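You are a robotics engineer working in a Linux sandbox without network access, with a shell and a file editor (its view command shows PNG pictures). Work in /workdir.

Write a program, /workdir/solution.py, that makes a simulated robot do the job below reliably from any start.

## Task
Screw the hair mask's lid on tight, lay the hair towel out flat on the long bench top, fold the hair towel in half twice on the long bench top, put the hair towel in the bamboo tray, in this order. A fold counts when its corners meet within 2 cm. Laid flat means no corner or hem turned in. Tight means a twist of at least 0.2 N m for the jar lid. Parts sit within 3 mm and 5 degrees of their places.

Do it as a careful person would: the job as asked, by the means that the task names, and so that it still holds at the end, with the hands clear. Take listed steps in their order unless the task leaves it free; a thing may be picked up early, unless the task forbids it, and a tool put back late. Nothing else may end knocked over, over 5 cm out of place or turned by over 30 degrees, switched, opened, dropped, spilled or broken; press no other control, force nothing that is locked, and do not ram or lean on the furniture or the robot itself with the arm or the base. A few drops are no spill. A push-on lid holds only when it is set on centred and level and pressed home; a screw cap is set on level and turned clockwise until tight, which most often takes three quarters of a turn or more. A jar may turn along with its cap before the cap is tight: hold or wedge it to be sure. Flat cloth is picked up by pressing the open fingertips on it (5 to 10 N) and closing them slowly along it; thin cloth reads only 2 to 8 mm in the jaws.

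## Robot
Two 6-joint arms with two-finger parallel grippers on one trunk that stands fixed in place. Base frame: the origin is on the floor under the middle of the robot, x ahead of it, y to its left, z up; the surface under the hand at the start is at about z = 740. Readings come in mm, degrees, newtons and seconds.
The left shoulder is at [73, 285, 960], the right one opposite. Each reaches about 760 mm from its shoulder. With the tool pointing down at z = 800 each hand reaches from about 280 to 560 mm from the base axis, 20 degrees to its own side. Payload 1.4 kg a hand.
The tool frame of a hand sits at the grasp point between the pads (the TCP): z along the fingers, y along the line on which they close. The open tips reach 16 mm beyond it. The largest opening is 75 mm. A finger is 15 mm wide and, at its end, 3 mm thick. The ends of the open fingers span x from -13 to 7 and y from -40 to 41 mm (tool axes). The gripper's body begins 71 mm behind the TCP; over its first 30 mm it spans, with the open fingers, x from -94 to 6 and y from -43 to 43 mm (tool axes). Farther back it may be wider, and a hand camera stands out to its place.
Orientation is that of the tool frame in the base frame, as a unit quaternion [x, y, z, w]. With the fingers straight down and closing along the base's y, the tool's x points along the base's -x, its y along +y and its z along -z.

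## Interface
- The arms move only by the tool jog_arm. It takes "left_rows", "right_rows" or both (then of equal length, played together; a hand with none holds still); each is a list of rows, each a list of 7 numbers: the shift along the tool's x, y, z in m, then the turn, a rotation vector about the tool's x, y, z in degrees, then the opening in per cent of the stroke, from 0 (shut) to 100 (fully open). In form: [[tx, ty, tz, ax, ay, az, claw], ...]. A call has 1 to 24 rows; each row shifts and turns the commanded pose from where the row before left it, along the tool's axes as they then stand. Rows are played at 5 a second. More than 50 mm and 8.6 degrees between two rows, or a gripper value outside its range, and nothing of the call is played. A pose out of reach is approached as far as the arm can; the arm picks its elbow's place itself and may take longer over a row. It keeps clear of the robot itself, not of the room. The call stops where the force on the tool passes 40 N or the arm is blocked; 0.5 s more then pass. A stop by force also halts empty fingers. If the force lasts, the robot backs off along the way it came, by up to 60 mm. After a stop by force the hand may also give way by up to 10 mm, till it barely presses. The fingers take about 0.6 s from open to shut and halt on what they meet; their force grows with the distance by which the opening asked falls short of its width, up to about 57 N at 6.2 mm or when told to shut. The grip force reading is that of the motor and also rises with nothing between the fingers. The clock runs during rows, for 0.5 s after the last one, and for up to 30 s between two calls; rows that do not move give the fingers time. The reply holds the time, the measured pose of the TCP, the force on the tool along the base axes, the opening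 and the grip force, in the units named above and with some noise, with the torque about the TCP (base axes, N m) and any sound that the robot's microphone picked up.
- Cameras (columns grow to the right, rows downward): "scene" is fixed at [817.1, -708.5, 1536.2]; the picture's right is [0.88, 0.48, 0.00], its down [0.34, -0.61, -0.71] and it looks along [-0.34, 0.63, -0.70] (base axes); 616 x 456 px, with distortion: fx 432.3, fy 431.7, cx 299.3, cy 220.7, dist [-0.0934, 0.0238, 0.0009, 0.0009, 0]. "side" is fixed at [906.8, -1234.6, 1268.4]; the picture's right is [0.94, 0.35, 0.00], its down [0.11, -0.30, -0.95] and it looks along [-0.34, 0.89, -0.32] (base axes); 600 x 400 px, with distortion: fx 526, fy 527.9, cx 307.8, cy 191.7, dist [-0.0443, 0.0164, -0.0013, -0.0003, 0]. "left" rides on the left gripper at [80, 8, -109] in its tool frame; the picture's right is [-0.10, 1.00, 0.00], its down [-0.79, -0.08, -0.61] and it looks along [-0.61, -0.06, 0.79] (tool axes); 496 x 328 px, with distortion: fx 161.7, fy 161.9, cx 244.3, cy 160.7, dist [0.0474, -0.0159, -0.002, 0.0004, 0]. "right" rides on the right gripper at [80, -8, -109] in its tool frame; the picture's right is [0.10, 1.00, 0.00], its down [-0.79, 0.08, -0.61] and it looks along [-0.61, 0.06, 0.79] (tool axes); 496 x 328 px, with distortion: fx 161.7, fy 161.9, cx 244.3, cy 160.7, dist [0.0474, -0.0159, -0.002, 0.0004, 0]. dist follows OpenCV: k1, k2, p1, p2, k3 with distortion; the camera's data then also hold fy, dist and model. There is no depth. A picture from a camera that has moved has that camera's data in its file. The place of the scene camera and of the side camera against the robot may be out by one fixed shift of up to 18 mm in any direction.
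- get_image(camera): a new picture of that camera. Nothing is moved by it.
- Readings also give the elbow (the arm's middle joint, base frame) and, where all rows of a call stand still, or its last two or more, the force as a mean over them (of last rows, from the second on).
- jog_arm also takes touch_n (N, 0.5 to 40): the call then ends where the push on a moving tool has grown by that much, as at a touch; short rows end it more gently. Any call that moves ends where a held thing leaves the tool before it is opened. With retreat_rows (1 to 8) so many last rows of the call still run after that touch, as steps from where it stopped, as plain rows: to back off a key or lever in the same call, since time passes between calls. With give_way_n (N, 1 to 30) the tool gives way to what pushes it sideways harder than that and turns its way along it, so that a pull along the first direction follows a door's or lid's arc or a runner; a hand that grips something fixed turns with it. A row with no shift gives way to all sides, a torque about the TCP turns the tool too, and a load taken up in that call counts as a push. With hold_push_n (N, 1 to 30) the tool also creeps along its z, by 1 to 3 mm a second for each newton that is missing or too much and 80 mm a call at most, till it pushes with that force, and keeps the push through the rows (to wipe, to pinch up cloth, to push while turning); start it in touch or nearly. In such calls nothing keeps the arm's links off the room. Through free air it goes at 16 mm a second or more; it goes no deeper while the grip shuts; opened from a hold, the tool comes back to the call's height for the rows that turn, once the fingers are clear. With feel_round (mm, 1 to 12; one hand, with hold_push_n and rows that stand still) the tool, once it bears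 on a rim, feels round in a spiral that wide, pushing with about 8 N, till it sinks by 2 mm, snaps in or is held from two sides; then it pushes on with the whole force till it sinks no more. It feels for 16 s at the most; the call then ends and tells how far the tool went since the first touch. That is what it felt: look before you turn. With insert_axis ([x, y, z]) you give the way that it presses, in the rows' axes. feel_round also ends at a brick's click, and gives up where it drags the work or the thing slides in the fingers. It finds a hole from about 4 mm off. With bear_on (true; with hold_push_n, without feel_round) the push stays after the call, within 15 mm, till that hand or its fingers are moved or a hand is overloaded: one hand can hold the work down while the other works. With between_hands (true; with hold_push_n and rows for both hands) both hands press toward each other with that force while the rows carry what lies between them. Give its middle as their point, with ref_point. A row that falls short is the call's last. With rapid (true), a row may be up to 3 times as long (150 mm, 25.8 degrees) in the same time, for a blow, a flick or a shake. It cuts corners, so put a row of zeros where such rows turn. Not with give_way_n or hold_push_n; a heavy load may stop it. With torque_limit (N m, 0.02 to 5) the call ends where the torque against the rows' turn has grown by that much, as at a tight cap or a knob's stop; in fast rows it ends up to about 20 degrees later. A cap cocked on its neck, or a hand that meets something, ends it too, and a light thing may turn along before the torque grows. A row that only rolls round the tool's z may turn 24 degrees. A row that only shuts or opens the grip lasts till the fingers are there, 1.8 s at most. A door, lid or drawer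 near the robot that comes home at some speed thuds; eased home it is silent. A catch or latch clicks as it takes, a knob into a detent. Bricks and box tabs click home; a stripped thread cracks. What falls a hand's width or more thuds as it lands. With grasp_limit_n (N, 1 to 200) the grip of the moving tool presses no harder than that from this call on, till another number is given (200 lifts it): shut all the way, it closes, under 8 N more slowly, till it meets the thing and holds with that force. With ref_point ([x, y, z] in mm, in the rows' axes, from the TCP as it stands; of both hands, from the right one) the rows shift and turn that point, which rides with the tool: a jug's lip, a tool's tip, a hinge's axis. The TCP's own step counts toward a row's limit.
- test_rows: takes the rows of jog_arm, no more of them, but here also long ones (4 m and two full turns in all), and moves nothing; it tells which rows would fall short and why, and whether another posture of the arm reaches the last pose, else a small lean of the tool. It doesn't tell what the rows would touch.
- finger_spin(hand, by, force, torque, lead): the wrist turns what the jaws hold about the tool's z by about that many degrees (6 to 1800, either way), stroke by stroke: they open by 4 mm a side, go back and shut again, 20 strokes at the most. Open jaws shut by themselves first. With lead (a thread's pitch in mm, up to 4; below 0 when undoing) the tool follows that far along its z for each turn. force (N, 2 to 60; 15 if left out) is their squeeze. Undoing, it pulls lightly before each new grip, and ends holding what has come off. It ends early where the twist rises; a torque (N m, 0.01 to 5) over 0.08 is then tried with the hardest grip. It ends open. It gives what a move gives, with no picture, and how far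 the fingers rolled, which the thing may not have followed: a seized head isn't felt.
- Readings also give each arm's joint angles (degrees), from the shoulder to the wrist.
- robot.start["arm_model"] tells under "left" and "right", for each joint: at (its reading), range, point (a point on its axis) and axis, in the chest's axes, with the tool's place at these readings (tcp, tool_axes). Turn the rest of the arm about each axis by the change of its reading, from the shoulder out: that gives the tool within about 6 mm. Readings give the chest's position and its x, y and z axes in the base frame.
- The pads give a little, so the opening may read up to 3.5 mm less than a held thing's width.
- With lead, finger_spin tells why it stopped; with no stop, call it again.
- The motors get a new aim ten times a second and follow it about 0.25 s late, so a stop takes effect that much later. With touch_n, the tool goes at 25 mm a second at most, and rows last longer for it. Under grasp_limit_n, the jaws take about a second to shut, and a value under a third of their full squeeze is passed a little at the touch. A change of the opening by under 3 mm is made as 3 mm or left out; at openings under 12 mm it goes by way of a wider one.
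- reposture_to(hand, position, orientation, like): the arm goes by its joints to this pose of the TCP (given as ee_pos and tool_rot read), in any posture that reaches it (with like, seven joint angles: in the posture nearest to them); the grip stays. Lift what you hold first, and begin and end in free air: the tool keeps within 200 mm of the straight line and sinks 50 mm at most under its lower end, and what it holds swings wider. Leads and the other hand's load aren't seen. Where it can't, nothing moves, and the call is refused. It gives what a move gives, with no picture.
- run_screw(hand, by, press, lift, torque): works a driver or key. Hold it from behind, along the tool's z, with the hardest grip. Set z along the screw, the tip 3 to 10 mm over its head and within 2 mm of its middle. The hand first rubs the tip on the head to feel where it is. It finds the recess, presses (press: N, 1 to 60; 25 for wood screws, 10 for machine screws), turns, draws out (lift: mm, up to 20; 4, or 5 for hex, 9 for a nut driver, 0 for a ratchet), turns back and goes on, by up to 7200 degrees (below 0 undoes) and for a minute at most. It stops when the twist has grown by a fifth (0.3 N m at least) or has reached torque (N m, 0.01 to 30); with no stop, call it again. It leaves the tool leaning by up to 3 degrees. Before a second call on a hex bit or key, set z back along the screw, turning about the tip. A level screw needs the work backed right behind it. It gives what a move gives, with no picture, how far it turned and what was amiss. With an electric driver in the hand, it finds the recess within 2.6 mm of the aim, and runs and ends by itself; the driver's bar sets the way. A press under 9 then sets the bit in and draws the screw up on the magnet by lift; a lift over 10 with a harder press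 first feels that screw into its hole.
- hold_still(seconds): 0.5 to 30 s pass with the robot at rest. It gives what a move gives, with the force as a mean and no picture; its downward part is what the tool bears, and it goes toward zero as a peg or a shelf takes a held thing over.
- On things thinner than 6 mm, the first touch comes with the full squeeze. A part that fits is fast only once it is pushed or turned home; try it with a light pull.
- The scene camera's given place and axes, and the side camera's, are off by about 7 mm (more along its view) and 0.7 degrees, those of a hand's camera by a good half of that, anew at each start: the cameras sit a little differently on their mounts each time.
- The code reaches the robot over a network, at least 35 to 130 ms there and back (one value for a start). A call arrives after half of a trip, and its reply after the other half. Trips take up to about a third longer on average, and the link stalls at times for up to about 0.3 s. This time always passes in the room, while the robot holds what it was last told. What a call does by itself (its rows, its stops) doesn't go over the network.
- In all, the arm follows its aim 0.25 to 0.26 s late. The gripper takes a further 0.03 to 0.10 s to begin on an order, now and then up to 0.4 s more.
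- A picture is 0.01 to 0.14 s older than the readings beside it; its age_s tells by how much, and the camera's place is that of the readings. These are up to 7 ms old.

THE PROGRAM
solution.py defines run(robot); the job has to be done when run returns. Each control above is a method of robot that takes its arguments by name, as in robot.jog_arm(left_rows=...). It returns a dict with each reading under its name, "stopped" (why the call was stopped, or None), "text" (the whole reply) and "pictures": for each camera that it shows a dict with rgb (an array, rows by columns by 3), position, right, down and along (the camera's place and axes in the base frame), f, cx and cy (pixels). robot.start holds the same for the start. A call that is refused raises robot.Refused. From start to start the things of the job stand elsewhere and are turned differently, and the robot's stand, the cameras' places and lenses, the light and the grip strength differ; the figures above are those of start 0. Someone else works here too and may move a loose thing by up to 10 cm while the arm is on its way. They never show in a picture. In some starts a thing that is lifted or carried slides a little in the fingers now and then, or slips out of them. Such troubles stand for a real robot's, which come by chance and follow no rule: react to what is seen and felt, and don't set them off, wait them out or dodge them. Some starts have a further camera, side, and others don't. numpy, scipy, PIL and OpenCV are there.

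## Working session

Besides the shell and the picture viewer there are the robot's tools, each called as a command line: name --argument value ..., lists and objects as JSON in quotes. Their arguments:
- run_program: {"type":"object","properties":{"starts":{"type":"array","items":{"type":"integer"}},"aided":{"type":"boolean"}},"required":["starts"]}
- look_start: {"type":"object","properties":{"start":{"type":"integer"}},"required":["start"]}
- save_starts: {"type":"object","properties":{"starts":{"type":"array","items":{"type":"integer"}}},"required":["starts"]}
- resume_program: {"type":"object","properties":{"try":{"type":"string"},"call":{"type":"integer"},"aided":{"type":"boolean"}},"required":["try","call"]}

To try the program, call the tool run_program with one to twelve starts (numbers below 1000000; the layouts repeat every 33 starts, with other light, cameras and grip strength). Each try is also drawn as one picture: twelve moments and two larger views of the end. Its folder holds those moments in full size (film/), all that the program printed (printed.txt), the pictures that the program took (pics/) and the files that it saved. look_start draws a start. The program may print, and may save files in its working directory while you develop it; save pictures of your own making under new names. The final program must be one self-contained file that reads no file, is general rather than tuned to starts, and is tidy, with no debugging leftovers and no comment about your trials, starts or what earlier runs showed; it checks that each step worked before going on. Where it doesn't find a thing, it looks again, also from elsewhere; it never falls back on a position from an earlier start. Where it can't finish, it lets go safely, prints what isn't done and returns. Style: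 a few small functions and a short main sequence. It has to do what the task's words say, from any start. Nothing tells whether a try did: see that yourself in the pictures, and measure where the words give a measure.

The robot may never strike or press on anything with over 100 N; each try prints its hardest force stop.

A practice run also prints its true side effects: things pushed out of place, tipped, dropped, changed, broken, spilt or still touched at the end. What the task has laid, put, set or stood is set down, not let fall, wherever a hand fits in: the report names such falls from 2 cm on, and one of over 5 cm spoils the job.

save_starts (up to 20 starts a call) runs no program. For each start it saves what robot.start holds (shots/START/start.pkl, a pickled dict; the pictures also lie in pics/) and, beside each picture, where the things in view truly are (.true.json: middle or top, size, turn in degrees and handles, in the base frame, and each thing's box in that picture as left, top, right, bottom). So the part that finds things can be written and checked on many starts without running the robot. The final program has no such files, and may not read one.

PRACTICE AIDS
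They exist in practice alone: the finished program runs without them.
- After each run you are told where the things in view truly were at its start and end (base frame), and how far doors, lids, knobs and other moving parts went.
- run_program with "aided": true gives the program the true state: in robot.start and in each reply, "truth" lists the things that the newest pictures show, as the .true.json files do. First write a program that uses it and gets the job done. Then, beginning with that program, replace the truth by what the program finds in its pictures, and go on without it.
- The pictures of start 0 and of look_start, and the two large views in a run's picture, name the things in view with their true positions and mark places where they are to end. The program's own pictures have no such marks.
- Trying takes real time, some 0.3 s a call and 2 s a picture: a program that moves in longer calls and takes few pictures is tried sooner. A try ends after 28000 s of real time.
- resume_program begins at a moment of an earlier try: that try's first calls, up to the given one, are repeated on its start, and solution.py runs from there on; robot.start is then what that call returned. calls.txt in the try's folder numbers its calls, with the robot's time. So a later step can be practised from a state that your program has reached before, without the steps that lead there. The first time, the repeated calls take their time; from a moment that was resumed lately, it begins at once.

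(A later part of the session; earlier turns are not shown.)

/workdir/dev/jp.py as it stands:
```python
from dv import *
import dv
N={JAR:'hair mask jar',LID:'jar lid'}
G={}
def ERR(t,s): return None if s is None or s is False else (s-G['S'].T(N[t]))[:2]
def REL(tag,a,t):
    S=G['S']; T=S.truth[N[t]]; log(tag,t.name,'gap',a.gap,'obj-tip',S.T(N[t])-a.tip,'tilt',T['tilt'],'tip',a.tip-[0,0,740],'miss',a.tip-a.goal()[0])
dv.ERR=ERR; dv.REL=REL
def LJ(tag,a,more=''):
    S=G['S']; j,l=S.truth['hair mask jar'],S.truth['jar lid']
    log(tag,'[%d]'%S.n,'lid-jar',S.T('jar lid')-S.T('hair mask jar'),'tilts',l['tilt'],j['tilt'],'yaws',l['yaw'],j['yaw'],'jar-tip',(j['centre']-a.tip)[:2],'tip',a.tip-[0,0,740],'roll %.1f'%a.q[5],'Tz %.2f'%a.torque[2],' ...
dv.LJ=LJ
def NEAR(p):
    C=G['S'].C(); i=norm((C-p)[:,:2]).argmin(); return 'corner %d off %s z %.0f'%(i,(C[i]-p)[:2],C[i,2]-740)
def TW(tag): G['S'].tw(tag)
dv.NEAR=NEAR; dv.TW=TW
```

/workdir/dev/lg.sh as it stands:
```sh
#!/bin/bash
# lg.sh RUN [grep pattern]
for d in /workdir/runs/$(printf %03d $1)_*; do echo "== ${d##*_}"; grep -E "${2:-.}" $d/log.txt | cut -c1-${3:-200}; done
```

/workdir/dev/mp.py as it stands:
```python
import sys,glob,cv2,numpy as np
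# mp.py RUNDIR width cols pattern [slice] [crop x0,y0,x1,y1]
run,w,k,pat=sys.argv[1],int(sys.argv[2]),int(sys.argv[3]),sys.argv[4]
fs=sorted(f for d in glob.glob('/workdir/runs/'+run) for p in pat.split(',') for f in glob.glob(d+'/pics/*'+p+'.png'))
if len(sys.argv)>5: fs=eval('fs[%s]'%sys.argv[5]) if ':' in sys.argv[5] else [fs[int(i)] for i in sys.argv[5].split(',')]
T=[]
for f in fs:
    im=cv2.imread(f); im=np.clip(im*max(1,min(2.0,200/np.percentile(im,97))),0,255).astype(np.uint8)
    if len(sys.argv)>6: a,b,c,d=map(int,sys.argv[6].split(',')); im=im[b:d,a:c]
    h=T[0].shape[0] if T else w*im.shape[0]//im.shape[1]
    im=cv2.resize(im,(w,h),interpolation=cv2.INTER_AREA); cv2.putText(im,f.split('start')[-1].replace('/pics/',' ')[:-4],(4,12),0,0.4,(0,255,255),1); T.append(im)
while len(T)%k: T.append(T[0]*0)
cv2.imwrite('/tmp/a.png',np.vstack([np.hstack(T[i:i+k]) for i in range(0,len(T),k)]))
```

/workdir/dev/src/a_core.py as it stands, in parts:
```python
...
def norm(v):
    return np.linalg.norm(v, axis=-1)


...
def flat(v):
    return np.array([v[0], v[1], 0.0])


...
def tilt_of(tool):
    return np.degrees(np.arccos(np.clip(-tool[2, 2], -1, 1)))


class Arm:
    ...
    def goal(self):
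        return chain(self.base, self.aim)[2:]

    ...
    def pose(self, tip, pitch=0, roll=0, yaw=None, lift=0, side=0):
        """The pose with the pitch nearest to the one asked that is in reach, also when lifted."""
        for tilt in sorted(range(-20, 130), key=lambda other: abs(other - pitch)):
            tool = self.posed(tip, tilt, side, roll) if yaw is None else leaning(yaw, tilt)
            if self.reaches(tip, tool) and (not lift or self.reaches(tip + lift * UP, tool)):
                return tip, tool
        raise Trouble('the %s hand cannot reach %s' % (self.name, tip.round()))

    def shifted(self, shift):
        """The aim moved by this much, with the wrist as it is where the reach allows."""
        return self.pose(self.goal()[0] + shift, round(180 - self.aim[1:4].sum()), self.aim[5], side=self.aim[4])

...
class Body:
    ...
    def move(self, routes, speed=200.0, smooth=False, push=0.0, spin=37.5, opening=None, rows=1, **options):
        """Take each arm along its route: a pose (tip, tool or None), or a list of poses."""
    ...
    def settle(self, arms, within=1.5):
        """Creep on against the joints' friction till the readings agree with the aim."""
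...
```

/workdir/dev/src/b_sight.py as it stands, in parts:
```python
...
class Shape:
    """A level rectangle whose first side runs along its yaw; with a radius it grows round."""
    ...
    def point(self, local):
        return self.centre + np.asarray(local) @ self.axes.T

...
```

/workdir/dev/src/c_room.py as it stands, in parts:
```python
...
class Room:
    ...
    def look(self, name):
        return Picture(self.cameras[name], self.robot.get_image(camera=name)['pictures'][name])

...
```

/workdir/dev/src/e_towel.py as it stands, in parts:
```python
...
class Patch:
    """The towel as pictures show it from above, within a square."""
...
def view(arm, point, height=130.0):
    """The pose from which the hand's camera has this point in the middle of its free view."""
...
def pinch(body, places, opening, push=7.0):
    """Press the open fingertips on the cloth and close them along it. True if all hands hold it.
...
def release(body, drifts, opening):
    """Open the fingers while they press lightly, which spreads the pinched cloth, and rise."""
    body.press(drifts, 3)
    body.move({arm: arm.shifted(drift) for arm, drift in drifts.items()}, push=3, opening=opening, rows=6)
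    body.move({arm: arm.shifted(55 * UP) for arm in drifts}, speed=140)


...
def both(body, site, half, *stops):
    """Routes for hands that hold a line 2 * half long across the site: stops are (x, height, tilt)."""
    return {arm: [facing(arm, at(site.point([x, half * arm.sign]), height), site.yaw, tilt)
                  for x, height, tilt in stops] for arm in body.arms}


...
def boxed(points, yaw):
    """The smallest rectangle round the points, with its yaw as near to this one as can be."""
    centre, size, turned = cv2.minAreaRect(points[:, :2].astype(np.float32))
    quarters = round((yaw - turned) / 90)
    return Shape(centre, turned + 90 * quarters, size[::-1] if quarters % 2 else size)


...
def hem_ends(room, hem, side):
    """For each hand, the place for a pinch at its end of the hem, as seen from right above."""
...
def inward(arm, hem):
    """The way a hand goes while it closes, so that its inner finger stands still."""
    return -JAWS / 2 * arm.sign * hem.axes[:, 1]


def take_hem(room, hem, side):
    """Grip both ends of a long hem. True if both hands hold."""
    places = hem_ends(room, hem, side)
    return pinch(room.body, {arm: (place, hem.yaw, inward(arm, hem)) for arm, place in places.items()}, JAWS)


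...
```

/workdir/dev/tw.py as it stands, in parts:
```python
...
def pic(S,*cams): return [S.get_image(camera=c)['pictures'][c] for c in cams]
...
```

View /tmp/a.png

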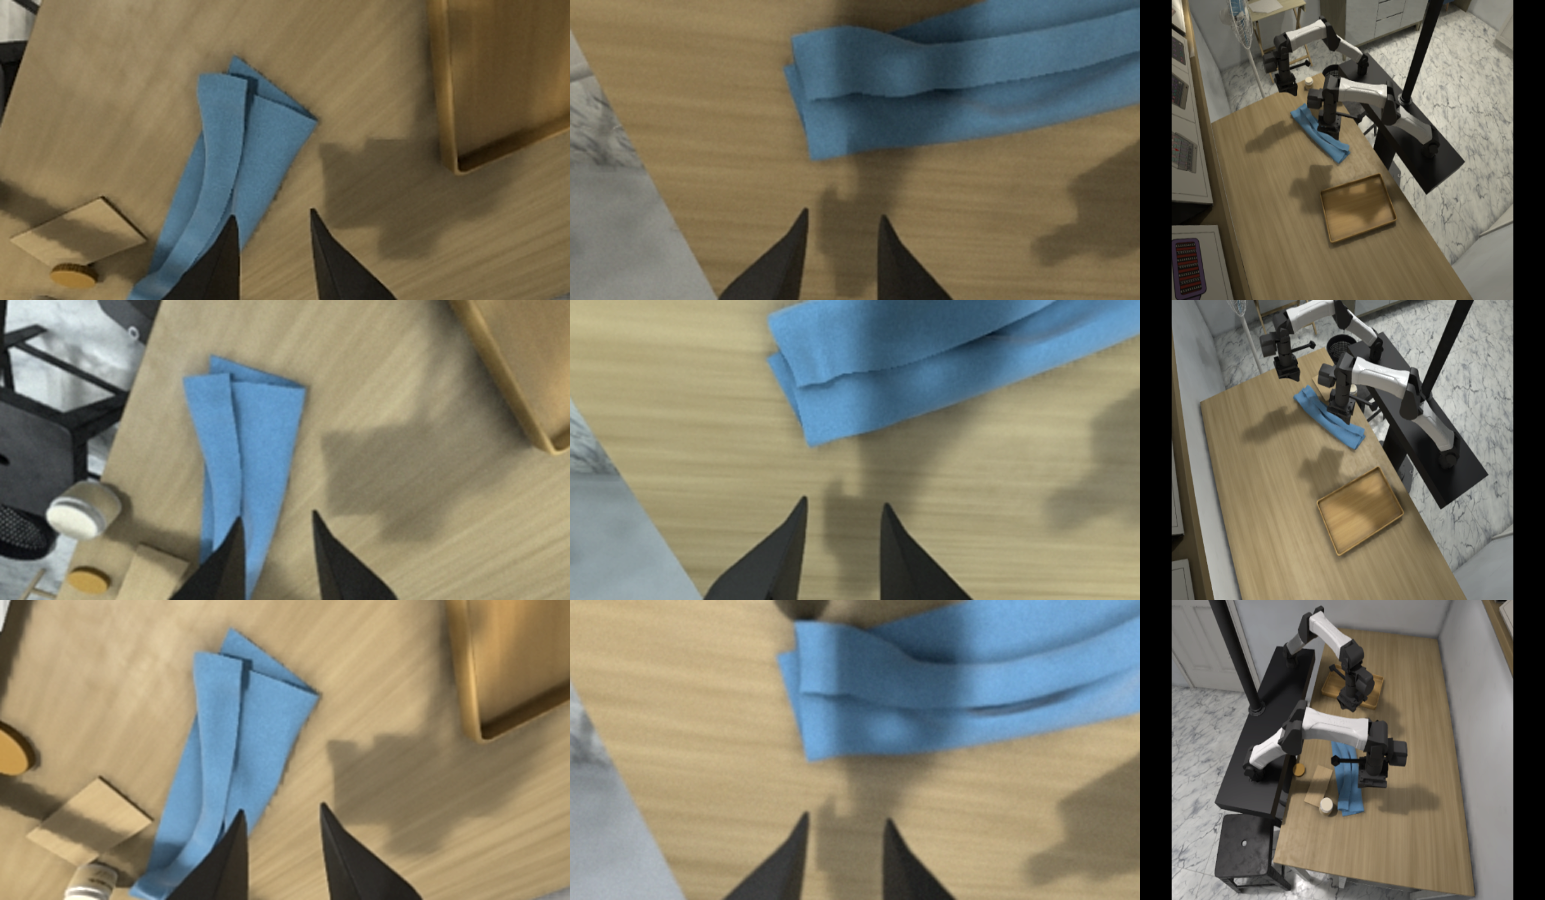

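```bash
cd /workdir; cat >> dev/tw.py <<'E'
def runno(): return int(os.getcwd().split('/')[-1].split('_')[0])
def cbox(S,yaw):
    C=S.C(); return boxed(C,yaw)
def pairs(S,box,tag):
    """long-fold corner offsets in the box's frame: top minus bottom"""
    C=S.C(); out=[]
    for i,j in ((0,1),(2,3)):
        lo,hi=sorted((i,j),key=lambda k:C[k,2]); out.append('%s z%.0f'%(((C[hi]-C[lo])@box.axes).round(),C[hi,2]-740))
    t=S.truth['hair towel']; log(tag,'[%d]'%S.n,*out,'open',t['lies_open'],'top',t['top_z']-740)
E
cat > solution.py <<'E'
import sys; sys.path.insert(0,'/workdir/dev')
from tw import *
V={30:dict(h=26,tilt=0,over=0),31:dict(h=26,tilt=42,over=0),32:dict(h=38,tilt=42,over=5)}
@guard
def run(S,room,b):
    v=V[runno()]; log(v); box=cbox(S,15)
    near, far = (Shape(box.point([side * WIDTH / 2, 0]), box.yaw) for side in (-1, 1))
    goals = hem_ends(room, near, -1); take_hem(room, far, 1)
    R={}
    for a in b.arms:
        s,e=a.goal()[0],goals[a]+inward(a,near)-v['over']*box.axes[:,0]; t0=round(tilt_of(a.tool)); t1=max(t0,v['tilt'])
        R[a]=[a.pose(at(s+k*(e-s),h),round(t0+min(1,2*k)*(t1-t0)),yaw=box.yaw) for k,h in ((0.03,25),(0.15,55),(0.4,85),(0.6,50),(0.72,v['h']),(1,v['h']))]
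    b.move(R,speed=110,smooth=True); b.settle(b.arms); pairs(S,box,'over'); pic(S,'left','right')
    b.move({a:(a.goal()[0]-inward(a,near),None) for a in b.arms},opening=JAWS+8,rows=5); pairs(S,box,'open')
    b.move({a:a.shifted(50*UP-25*box.axes[:,0]) for a in b.arms})
    b.move({a:view(a,box.point([-70,170*a.sign]),140) for a in b.arms}); pic(S,'left','right'); pairs(S,box,'end')
E
```

```text
(no output)
```

resume_program --try "runs/029_start13" --call 82 --aided true

```text
start 13: the program ran to its end; ended at 157 s after 30 calls; force stops 1, the hardest at 40 N; side effects: none; picture: runs/030_start13/film.png
truly, at the start (base frame, mm): hair mask jar middle [363.0, -487.0, 768.0], turned 156.0 degrees; jar lid middle [368.0, -353.0, 753.0], turned -7.0 degrees; hair towel middle [632.0, -355.0, 760.0], its own corners [[559.0, -262.0, 743.0], [686.0, -261.0, 743.0], [757.0, -326.0, 752.0], [597.0, -461.0, 750.0]], 28% lying open; long bench top top [635.0, 135.0, 740.0], turned -90.0 degrees; towel basket top [472.0, 290.0, 745.0], turned -104.0 degrees; jar board middle [343.0, -277.0, 744.0], turned -111.0 degrees; bamboo tray middle [472.0, 290.0, 755.0], turned -104.0 degrees
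truly, at the end (base frame, mm): hair mask jar middle [363.0, -487.0, 768.0], turned 156.0 degrees; jar lid middle [368.0, -354.0, 753.0], turned -7.0 degrees; hair towel middle [446.0, -149.0, 749.0], its own corners [[321.0, 37.0, 743.0], [391.0, 47.0, 755.0], [399.0, -358.0, 743.0], [480.0, -370.0, 743.0]], 49% lying open; long bench top top [635.0, 135.0, 740.0], turned -90.0 degrees; towel basket top [472.0, 290.0, 745.0], turned -104.0 degrees; jar board middle [343.0, -277.0, 744.0], turned -111.0 degrees; bamboo tray middle [472.0, 290.0, 755.0], turned -104.0 degrees
```

```bash
cd /workdir; ls runs | tail -2; dev/lg.sh 30 '.' 150
```

```text
029_start28
030_start13
== start13
{'h': 26, 'tilt': 0, 'over': 0}
hem end left [374.1  24.9] corner 0 off [-3.1 32.1] z 3
hem end right [ 481.8 -339.4] corner 3 off [ -0.8 -25.6] z 3
hem end left [618.6  82.8] corner 1 off [ 7.4 32.2] z 3
hem end right [ 720.3 -279.5] corner 2 off [  5.7 -23.5] z 8
pinch [('left', 5.8, 31), ('right', 6.0, 39)]
over [23] [ 65. -31.] z13 [11. 44.] z11 open 0.44 top 39.0
open [26] [61. -2.] z15 [15. 27.] z16 open 0.45 top 39.0
end [30] [70. -7.] z15 [ 76. -32.] z3 open 0.49 top 40.0
```

```bash
cd /workdir; ls runs | tail -2; ls runs/030_start13/pics | tail -6; python dev/mp.py 030_start13 500 2 left,right '-4:' 40,0,460,260
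```

```text
029_start28
030_start13
129_right.json
129_right.png
134_left.json
134_left.png
135_right.json
135_right.png
```

View /tmp/a.png

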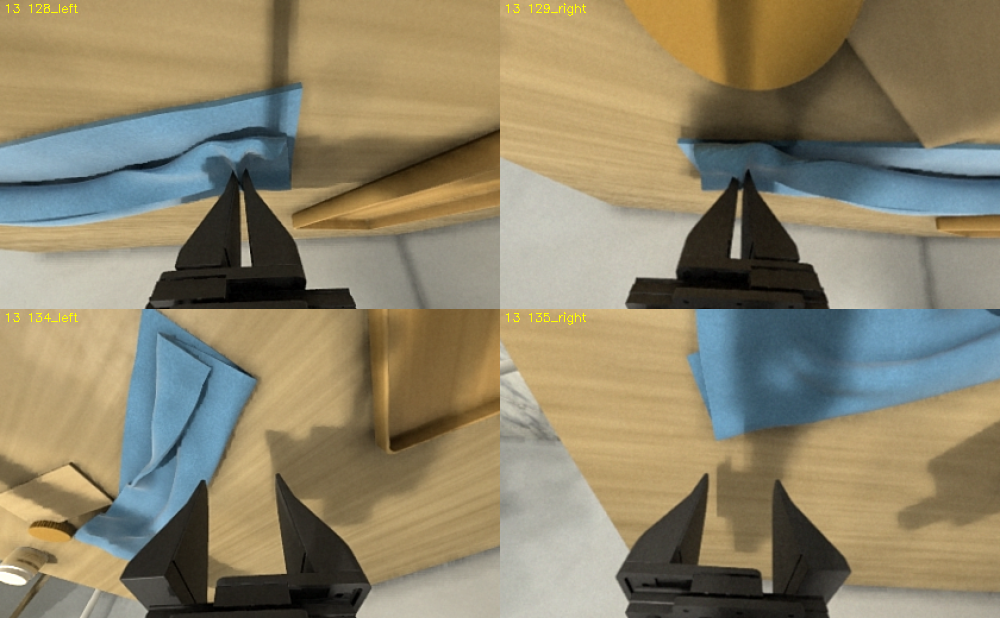

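```bash
cd /workdir; cat >> dev/tw.py <<'E'
def side_places(room,box,v):
    """pinch places on the short hems, v from the middle, by each hand's own picture"""
    b=room.body; out={}
    b.move({a:view(a,box.point([0,200*a.sign]),200) for a in b.arms})
    for a in b.arms:
        pt=Patch(room,[room.look(a.name)],box.point([0,200*a.sign]),200,4)
        L=(pt.points-box.centre)@box.axes; end=L[:,1]*a.sign; m=end>np.percentile(end,99)-60
        lo,hi=L[m,0].min(),L[m,0].max(); mid=(lo+hi)/2; u=end[abs(L[:,0]-mid-v)<10].max()
        C=(G['S'].C()-box.centre)@box.axes; C=C[C[:,1]*a.sign>0]
        log('side',a.name,'%.0f %.0f u %.0f'%(lo,hi,u),'true',np.sort(C[:,0]).round(),C[:,1].round())
        out[a]=box.point([mid+v,(u-27)*a.sign])
    return out
E
cat > solution.py <<'E'
import sys; sys.path.insert(0,'/workdir/dev')
from tw import *
@guard
def run(S,room,b):
    box=cbox(S,15); pl=side_places(room,box,30)
    pinch(b,{a:(pl[a],box.yaw,inward(a,box)) for a in b.arms},JAWS)
    half=norm(flat(b.left.goal()[0]-b.right.goal()[0]))/2
    b.move(both(b,box,half,(35,60,5),(80,185,5)),smooth=True,speed=120); S.tw('up'); pic(S,'left','right')
    b.move(both(b,box,half,(70,150,5),(0,80,5),(-55,24,5),(-100,18,5)),smooth=True,speed=100); b.settle(b.arms); pairs(S,box,'over'); pic(S,'left','right')
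    b.move({a:a.shifted(-5*UP) for a in b.arms})
    release(b,{a:-inward(a,box) for a in b.arms},JAWS); pairs(S,box,'open')
    b.move({a:view(a,box.point([-60,170*a.sign]),140) for a in b.arms}); pic(S,'left','right'); pairs(S,box,'end'); S.tw('end')
E
```

```text
(no output)
```

resume_program --try "runs/029_start13" --call 82 --aided true

```text
start 13: the program ran to its end; ended at 157 s after 27 calls; force stops 0; side effects: none; picture: runs/031_start13/film.png
truly, at the start (base frame, mm): hair mask jar middle [363.0, -487.0, 768.0], turned 156.0 degrees; jar lid middle [368.0, -353.0, 753.0], turned -7.0 degrees; hair towel middle [632.0, -355.0, 760.0], its own corners [[559.0, -262.0, 743.0], [686.0, -261.0, 743.0], [757.0, -326.0, 752.0], [597.0, -461.0, 750.0]], 28% lying open; long bench top top [635.0, 135.0, 740.0], turned -90.0 degrees; towel basket top [472.0, 290.0, 745.0], turned -104.0 degrees; jar board middle [343.0, -277.0, 744.0], turned -111.0 degrees; bamboo tray middle [472.0, 290.0, 755.0], turned -104.0 degrees
truly, at the end (base frame, mm): hair mask jar middle [363.0, -487.0, 768.0], turned 156.0 degrees; jar lid middle [368.0, -354.0, 753.0], turned -7.0 degrees; hair towel middle [494.0, -144.0, 751.0], its own corners [[482.0, 72.0, 743.0], [516.0, 70.0, 743.0], [572.0, -346.0, 753.0], [533.0, -350.0, 743.0]], 43% lying open; long bench top top [635.0, 135.0, 740.0], turned -90.0 degrees; towel basket top [472.0, 290.0, 745.0], turned -104.0 degrees; jar board middle [343.0, -277.0, 744.0], turned -111.0 degrees; bamboo tray middle [472.0, 290.0, 755.0], turned -104.0 degrees
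```

```bash
cd /workdir; dev/lg.sh 31 '.' 150; python dev/mp.py 031_start13 400 4 left,right '-8:' 
```

```text
== start13
side left -143 125 u 207 true [-131.  131.] [218. 212.]
side right -114 135 u 218 true [-128.  125.] [-218. -218.]
pinch [('left', 5.4, 11), ('right', 6.0, 20)]
up [13 t143 r45] towel (533,87,68) (610,90,99) (737,-289,156) (665,-304,59) 0.43 top 204.0
over [18] [-24.   9.] z11 [35. -3.] z25 open 0.42 top 31.0
open [24] [ 32. -10.] z3 [39. -6.] z13 open 0.43 top 30.0
end [27] [ 32. -10.] z3 [39. -6.] z13 open 0.43 top 30.0
end [27 t157 r103] towel (482,72,3) (516,70,3) (572,-346,13) (533,-350,3) 0.43 top 30.0
```

View /tmp/a.png

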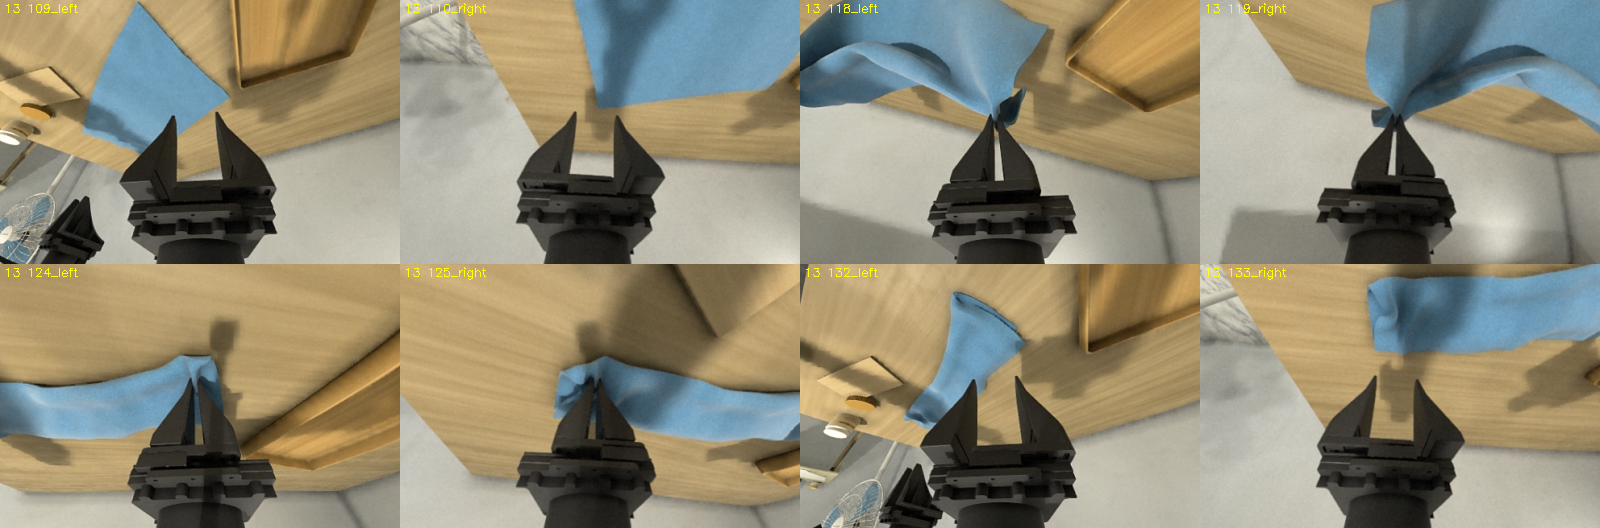

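```bash
cd /workdir; ls; ls dev dev/src; wc -l dev/src/*.py; cat dev/src/a_core.py
```

```text
dev
pics
runs
sheet.py
shots
solution.py
start0
dev:
__pycache__
cache
cal.py
cam.py
dv.py
fake.py
fit0.py
fit1.py
job_jar.py
jp.py
ld.py
lg.sh
lib0.py
lidfit.py
mp.py
ms.py
ps.py
src
stiff.py
t.py
t_cal2.py
t_dry.py
t_dry2.py
t_extra.py
t_find.py
t_ortho.py
t_site.py
t_truthfit.py
t_votes.py
tips.py
tw.py
tw_old.py

dev/src:
a_core.py
b_sight.py
c_room.py
d_jar.py
e_towel.py
f_fold.py
  338 dev/src/a_core.py
  306 dev/src/b_sight.py
   83 dev/src/c_room.py
  256 dev/src/d_jar.py
  337 dev/src/e_towel.py
   25 dev/src/f_fold.py
 1345 total
"""Screw the hair mask's lid on, lay the towel flat, fold it twice and put it in the tray.

Lengths are in mm and angles in degrees, in the robot's base frame.
"""
import itertools
import re

import cv2
import numpy as np
from scipy.ndimage import map_coordinates
from scipy.optimize import least_squares
from scipy.spatial.transform import Rotation

BENCH_Z = 740.0
UP = np.array([0.0, 0.0, 1.0])


class Trouble(Exception):
    """A step cannot be carried out."""


# ------------------------------------------------------------------ geometry

def turn(axis, degrees):
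    """Rotation matrix about the x (0), y (1) or z (2) axis."""
    c, s = np.cos(np.radians(degrees)), np.sin(np.radians(degrees))
    i, j = (axis + 1) % 3, (axis + 2) % 3
    m = np.eye(3)
    m[i, i], m[i, j], m[j, i], m[j, j] = c, -s, s, c
    return m


def rotation(vector):
    return Rotation.from_rotvec(vector, degrees=True).as_matrix()


def rotation_vector(matrix):
    return Rotation.from_matrix(matrix).as_rotvec(degrees=True)


def norm(v):
    return np.linalg.norm(v, axis=-1)


def unit(v):
    return v / np.maximum(norm(v), 1e-9)[..., None]


def bearing(v):
    return np.degrees(np.arctan2(v[1], v[0]))


def heading(degrees):
    return turn(2, degrees)[:, 0]


def wrap(degrees, period=360):
    return (degrees + period / 2) % period - period / 2


def at(point, height):
    """The point at this height over the bench."""
    return np.array([point[0], point[1], BENCH_Z + height])


def flat(v):
    return np.array([v[0], v[1], 0.0])


# ---------------------------------------------------------------- kinematics

DOWN = np.diag([-1.0, 1.0, -1.0])
SHOULDER, UPPER_ARM, FOREARM, WRIST, ELBOW_BEND = 20.0, 264.0, 252.3, 73.9, 13.76
TOOL = np.array([44.0, 0.0, 166.4])
TIP = np.array([-3.0, 0.0, 16.0])
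LOW = np.array([-140, -85, 24, -86, -84, -115])
HIGH = np.array([140, 112, 168, 86, 84, 115])
STIFFNESS = np.array([80, 80, 80, 10, 10, 10])
FRICTION = np.array([0.2, 0.55, 0.35, 0.25, 0.1, 0.33])


def wrist_turn(pitch, side, roll):
    return turn(1, -pitch) @ turn(0, side) @ turn(2, roll) @ DOWN


def chain(base, q):
    """Places and axes of the six joints, then the fingertips' place and the tool's axes."""
    plane = turn(2, q[0])
    shoulder = base + plane[:, 0] * SHOULDER
    elbow = shoulder + plane @ turn(1, q[1])[:, 2] * UPPER_ARM
    wrist = elbow + plane @ turn(1, q[1] + q[2] - ELBOW_BEND)[:, 2] * FOREARM
    link = plane @ turn(1, q[1] + q[2] + q[3] - 180)
    centre = wrist - link[:, 2] * WRIST
    tool = link @ wrist_turn(0, q[4], q[5])
    places = np.array([base, shoulder, elbow, wrist, centre, centre])
    axes = np.array([UP, plane[:, 1], plane[:, 1], plane[:, 1], link[:, 0], -tool[:, 2]])
    return places, axes, centre + tool @ (TOOL + TIP), tool


def inverse(base, tip, tool):
    """Joint angles that put the fingertips there; beyond the reach the elbow is straight."""
    centre = tip - tool @ (TOOL + TIP) - base
    swing = bearing(centre)
    local = turn(2, -swing) @ tool
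    side = np.degrees(np.arcsin(np.clip(local[1, 2], -1, 1)))
    pitch = np.degrees(np.arctan2(local[0, 2], -local[2, 2]))
    roll = bearing(wrist_turn(pitch, side, 0).T @ local @ [1, 0, 0] * [1, -1, 0])
    out = norm(centre[:2]) - SHOULDER - WRIST * np.sin(np.radians(pitch))
    up = centre[2] + WRIST * np.cos(np.radians(pitch))
    cosine = (out ** 2 + up ** 2 - UPPER_ARM ** 2 - FOREARM ** 2) / (2 * UPPER_ARM * FOREARM)
    bend = np.arccos(np.clip(cosine, -1, 1))
    lean = np.degrees(np.arctan2(out, up)
                      - np.arctan2(FOREARM * np.sin(bend), UPPER_ARM + FOREARM * np.cos(bend)))
    elbow = np.degrees(bend) + ELBOW_BEND
    return np.array([swing, lean, elbow, 180 - pitch - lean - elbow, side, roll])


def leaning(yaw, tilt):
    """The tool pointing down and toward yaw, with both fingertips at one height."""
    return turn(2, yaw) @ turn(1, -tilt) @ DOWN


def yaw_of(tool):
    return bearing(tool[:, 1]) - 90


def tilt_of(tool):
    return np.degrees(np.arccos(np.clip(-tool[2, 2], -1, 1)))


class Arm:
    """One arm. Its poses are those of the point between the fingertips, as they truly are."""

    def __init__(self, name):
        self.name = name
        self.sign = 1 if name == 'left' else -1
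        self.base = np.array([60.0, 300.0 * self.sign, 960.0])
        self.offset = np.zeros(6)
        self.grip = 75.0

    def read(self, reply):
        tool = Rotation.from_quat(reply[self.name + '_tool_rot']).as_matrix()
        self.read_pose = np.array(reply[self.name + '_ee_pos']), tool
        self.q = inverse(self.base, self.read_pose[0] + tool @ TIP, tool) + self.offset
        self.tip, self.tool = chain(self.base, self.q)[2:]
        self.gap = reply[self.name + '_finger_gap']
        self.force = np.array(reply[self.name + '_contact_force'])
        self.torque = np.array(reply[self.name + '_wrist_torque'])

    def rest(self):
        """Take the measured pose as the commanded one."""
        self.sent, self.aim, self.trim = self.read_pose, self.q, np.zeros(6)

    def goal(self):
        return chain(self.base, self.aim)[2:]

    def leeway(self, q):
        """Degrees to the nearest joint limit."""
        return min((q - self.offset - LOW).min(), (HIGH - q + self.offset).min())

    def reaches(self, tip, tool, margin=2.0):
        return self.leeway(inverse(self.base, tip, tool)) > margin

    def pose(self, tip, pitch=0, roll=0, yaw=None, lift=0, side=0):
        """The pose with the pitch nearest to the one asked that is in reach, also when lifted."""
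        for tilt in sorted(range(-20, 130), key=lambda other: abs(other - pitch)):
            tool = self.posed(tip, tilt, side, roll) if yaw is None else leaning(yaw, tilt)
            if self.reaches(tip, tool) and (not lift or self.reaches(tip + lift * UP, tool)):
                return tip, tool
        raise Trouble('the %s hand cannot reach %s' % (self.name, tip.round()))

    def shifted(self, shift):
        """The aim moved by this much, with the wrist as it is where the reach allows."""
        return self.pose(self.goal()[0] + shift, round(180 - self.aim[1:4].sum()), self.aim[5], side=self.aim[4])

    def posed(self, tip, pitch, side=0.0, roll=0.0):
        """The tool's axes for wrist angles given against the arm's own plane."""
        wrist = wrist_turn(pitch, side, roll)
        way = (tip - self.base)[:2]
        skew = np.clip((wrist @ (TOOL + TIP))[1] / norm(way), -1, 1)
        return turn(2, bearing(way) - np.degrees(np.arcsin(skew))) @ wrist

    def line(self, start, end, shares):
        """Joint angles along the straight line between two postures."""
        tips = [chain(self.base, q)[2] for q in (start, end)]
        wrists = [np.array([180 - q[1:4].sum(), q[4], q[5]]) for q in (start, end)]
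        path = []
        for share in shares:
            tip = tips[0] + share * (tips[1] - tips[0])
            wrist = wrists[0] + share * (wrists[1] - wrists[0])
            for extra in range(0, 60, 2):
                q = inverse(self.base, tip, self.posed(tip, *(wrist + [extra, 0, 0])))
                if self.leeway(q) > min(0, self.leeway(start), self.leeway(end)) - 0.5:
                    break
            else:
                q = start + share * (end - start)
            path.append(q)
        return path

    def pushing(self, q, force):
        """How far the soft joints must be told beyond q to push with this force."""
        places, axes, tip, _ = chain(self.base, q)
        torques = np.cross(axes, (tip - places) / 1000) @ force
        return np.degrees(torques / STIFFNESS)

    def row(self, q, grip):
        """The row that takes the commanded pose to these joint angles."""
        tip, tool = chain(self.base, np.clip(q - self.offset, LOW - 2, HIGH + 2))[2:]
        place, (last_place, last_tool) = tip - tool @ TIP, self.sent
        shift, spin = last_tool.T @ (place - last_place), rotation_vector(last_tool.T @ tool)
        shift, spin = shift / max(1, norm(shift) / 49.5), spin / max(1, norm(spin) / 8.5)
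        self.sent = last_place + last_tool @ shift, last_tool @ rotation(spin)
        return [*map(float, shift / 1000), *map(float, spin), float(np.clip(grip / 0.75, 0, 100))]


# -------------------------------------------------------------------- motion

class Body:
    """Both arms, moved together."""

    def __init__(self, robot):
        self.robot = robot
        self.left, self.right = self.arms = Arm('left'), Arm('right')
        self.update(robot.start)
        for arm in self.arms:
            arm.rest()
            arm.grip = arm.gap if arm.gap > 15 else 0.0

    def other(self, arm):
        return self.left if arm is self.right else self.right

    def update(self, reply):
        self.reply = reply
        for arm in self.arms:
            arm.read(reply)

    def play(self, paths, **options):
        """Run lists of (joint angles, opening), one for each arm. True if nothing stopped it."""
        first = setbacks = 0
        while first < len(next(iter(paths.values()))):
            steps = {arm: [(arm.row(*step), arm.sent) for step in path[first:first + 24]]
                     for arm, path in paths.items()}
            self.update(self.robot.jog_arm(**options, **{
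                arm.name + '_rows': [row for row, _ in steps[arm]] for arm in paths}))
            why = self.reply['stopped']
            short = dict(re.findall(r'(\w+) hand out of reach[^:]*: row (\d+)', self.reply['text']))
            if why and 'left the tool' not in why:
                for arm in paths:
                    arm.rest()
                return False
            done = 24
            if why or short:
                # Thin cloth can read as lost while it is held, so the rest is played too.
                done = int(re.search(r'row (\d+)', why).group(1) if why else min(short.values(), key=int))
                setbacks += 1
                for arm in paths:
                    arm.sent = arm.read_pose if why or arm.name in short else steps[arm][done - 1][1]
            if setbacks > 8:
                for arm in paths:
                    arm.rest()
                raise Trouble('the arms cannot follow their way')
            first += max(1, done - bool(why))
        return True

    def allows(self, arm, tip, tool):
        """Whether the arm keeps clear of the robot itself in this pose."""
        tip, tool = chain(arm.base, inverse(arm.base, tip, tool) - arm.offset)[2:]
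        place, axes = arm.sent
        row = [*axes.T @ (tip - tool @ TIP - place) / 1000, *rotation_vector(axes.T @ tool), 100]
        return 'would meet' not in self.robot.test_rows(**{arm.name + '_rows': [list(map(float, row))]})['text']

    def move(self, routes, speed=200.0, smooth=False, push=0.0, spin=37.5, opening=None, rows=1, **options):
        """Take each arm along its route: a pose (tip, tool or None), or a list of poses."""
        legs = {}
        for arm, route in routes.items():
            stops = [arm.aim]
            for tip, tool in route if isinstance(route, list) else [route]:
                tool = chain(arm.base, stops[-1])[3] if tool is None else tool
                stops.append(inverse(arm.base, tip, tool))
                if arm.leeway(stops[-1]) < -3:
                    raise Trouble('the %s hand cannot reach %s' % (arm.name, tip.round()))
            legs[arm] = list(zip(stops, stops[1:]))
        lengths = np.max([[self.rows_needed(arm, *leg, speed, spin) for leg in legs[arm]]
                          for arm in legs], axis=0) + 1e-6
        count = max(rows, int(np.ceil(lengths.sum() * (1.5 if smooth else 1))))
        times = np.arange(1, count + 1) / count
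        if smooth:
            times = times ** 2 * (3 - 2 * times)
        progress = np.interp(times * lengths.sum(), np.r_[0, lengths.cumsum()],
                             np.arange(len(lengths) + 1))
        paths = {}
        for arm in legs:
            paths[arm] = []
            grips = np.linspace(arm.grip, arm.grip if opening is None else opening, count + 1)[1:]
            for along, arm.grip in zip(progress, grips):
                leg = min(int(along), len(lengths) - 1)
                q = arm.line(*legs[arm][leg], [along - leg])[0]
                moving = abs(q - arm.aim) > 0.03
                arm.trim = np.where(moving, FRICTION * np.sign(q - arm.aim), arm.trim)
                arm.aim = q
                paths[arm].append((q + arm.trim + arm.pushing(q, -push * UP), arm.grip))
        return self.play(paths, **options)

    @staticmethod
    def rows_needed(arm, start, end, speed, spin):
        poses = [chain(arm.base, q)[2:] for q in arm.line(start, end, np.linspace(0, 1, 5))]
        angle = 4 * max(norm(rotation_vector(a[1].T @ b[1])) for a, b in zip(poses, poses[1:]))
        return 5 * max(norm(poses[-1][0] - poses[0][0]) / speed, angle / spin)

    def settle(self, arms, within=1.5):
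        """Creep on against the joints' friction till the readings agree with the aim."""
        for _ in range(4):
            late = [arm for arm in arms if norm(arm.goal()[0] - arm.tip) > within]
            if not late:
                return
            for arm in late:
                miss = arm.aim - arm.q
                held = arm.trim + miss
                loose = FRICTION * np.sign(miss) * 0.8
                fresh = np.where(held * miss > loose * miss, held, loose)
                arm.trim = np.clip(np.where(abs(miss) > 0.08, fresh, arm.trim), -1.5, 1.5)
            self.play({arm: [(arm.aim + arm.trim, arm.grip)] for arm in late})

    def set_grip(self, openings, rows=1, push=0.0, **options):
        """Open or shut the fingers over so many rows, pushing down with this force."""
        paths = {}
        for arm, opening in openings.items():
            q = arm.aim + arm.trim + arm.pushing(arm.aim, -push * UP)
            paths[arm] = [(q, g) for g in np.linspace(arm.grip, opening, rows + 1)[1:]]
            arm.grip = opening
        return self.play(paths, **options)

    def press(self, arms, force):
        """Bear down with this force, without any other motion."""
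        self.set_grip({arm: arm.grip for arm in arms}, 2, force)

    def wait(self, seconds):
        self.update(self.robot.hold_still(seconds=seconds))
```

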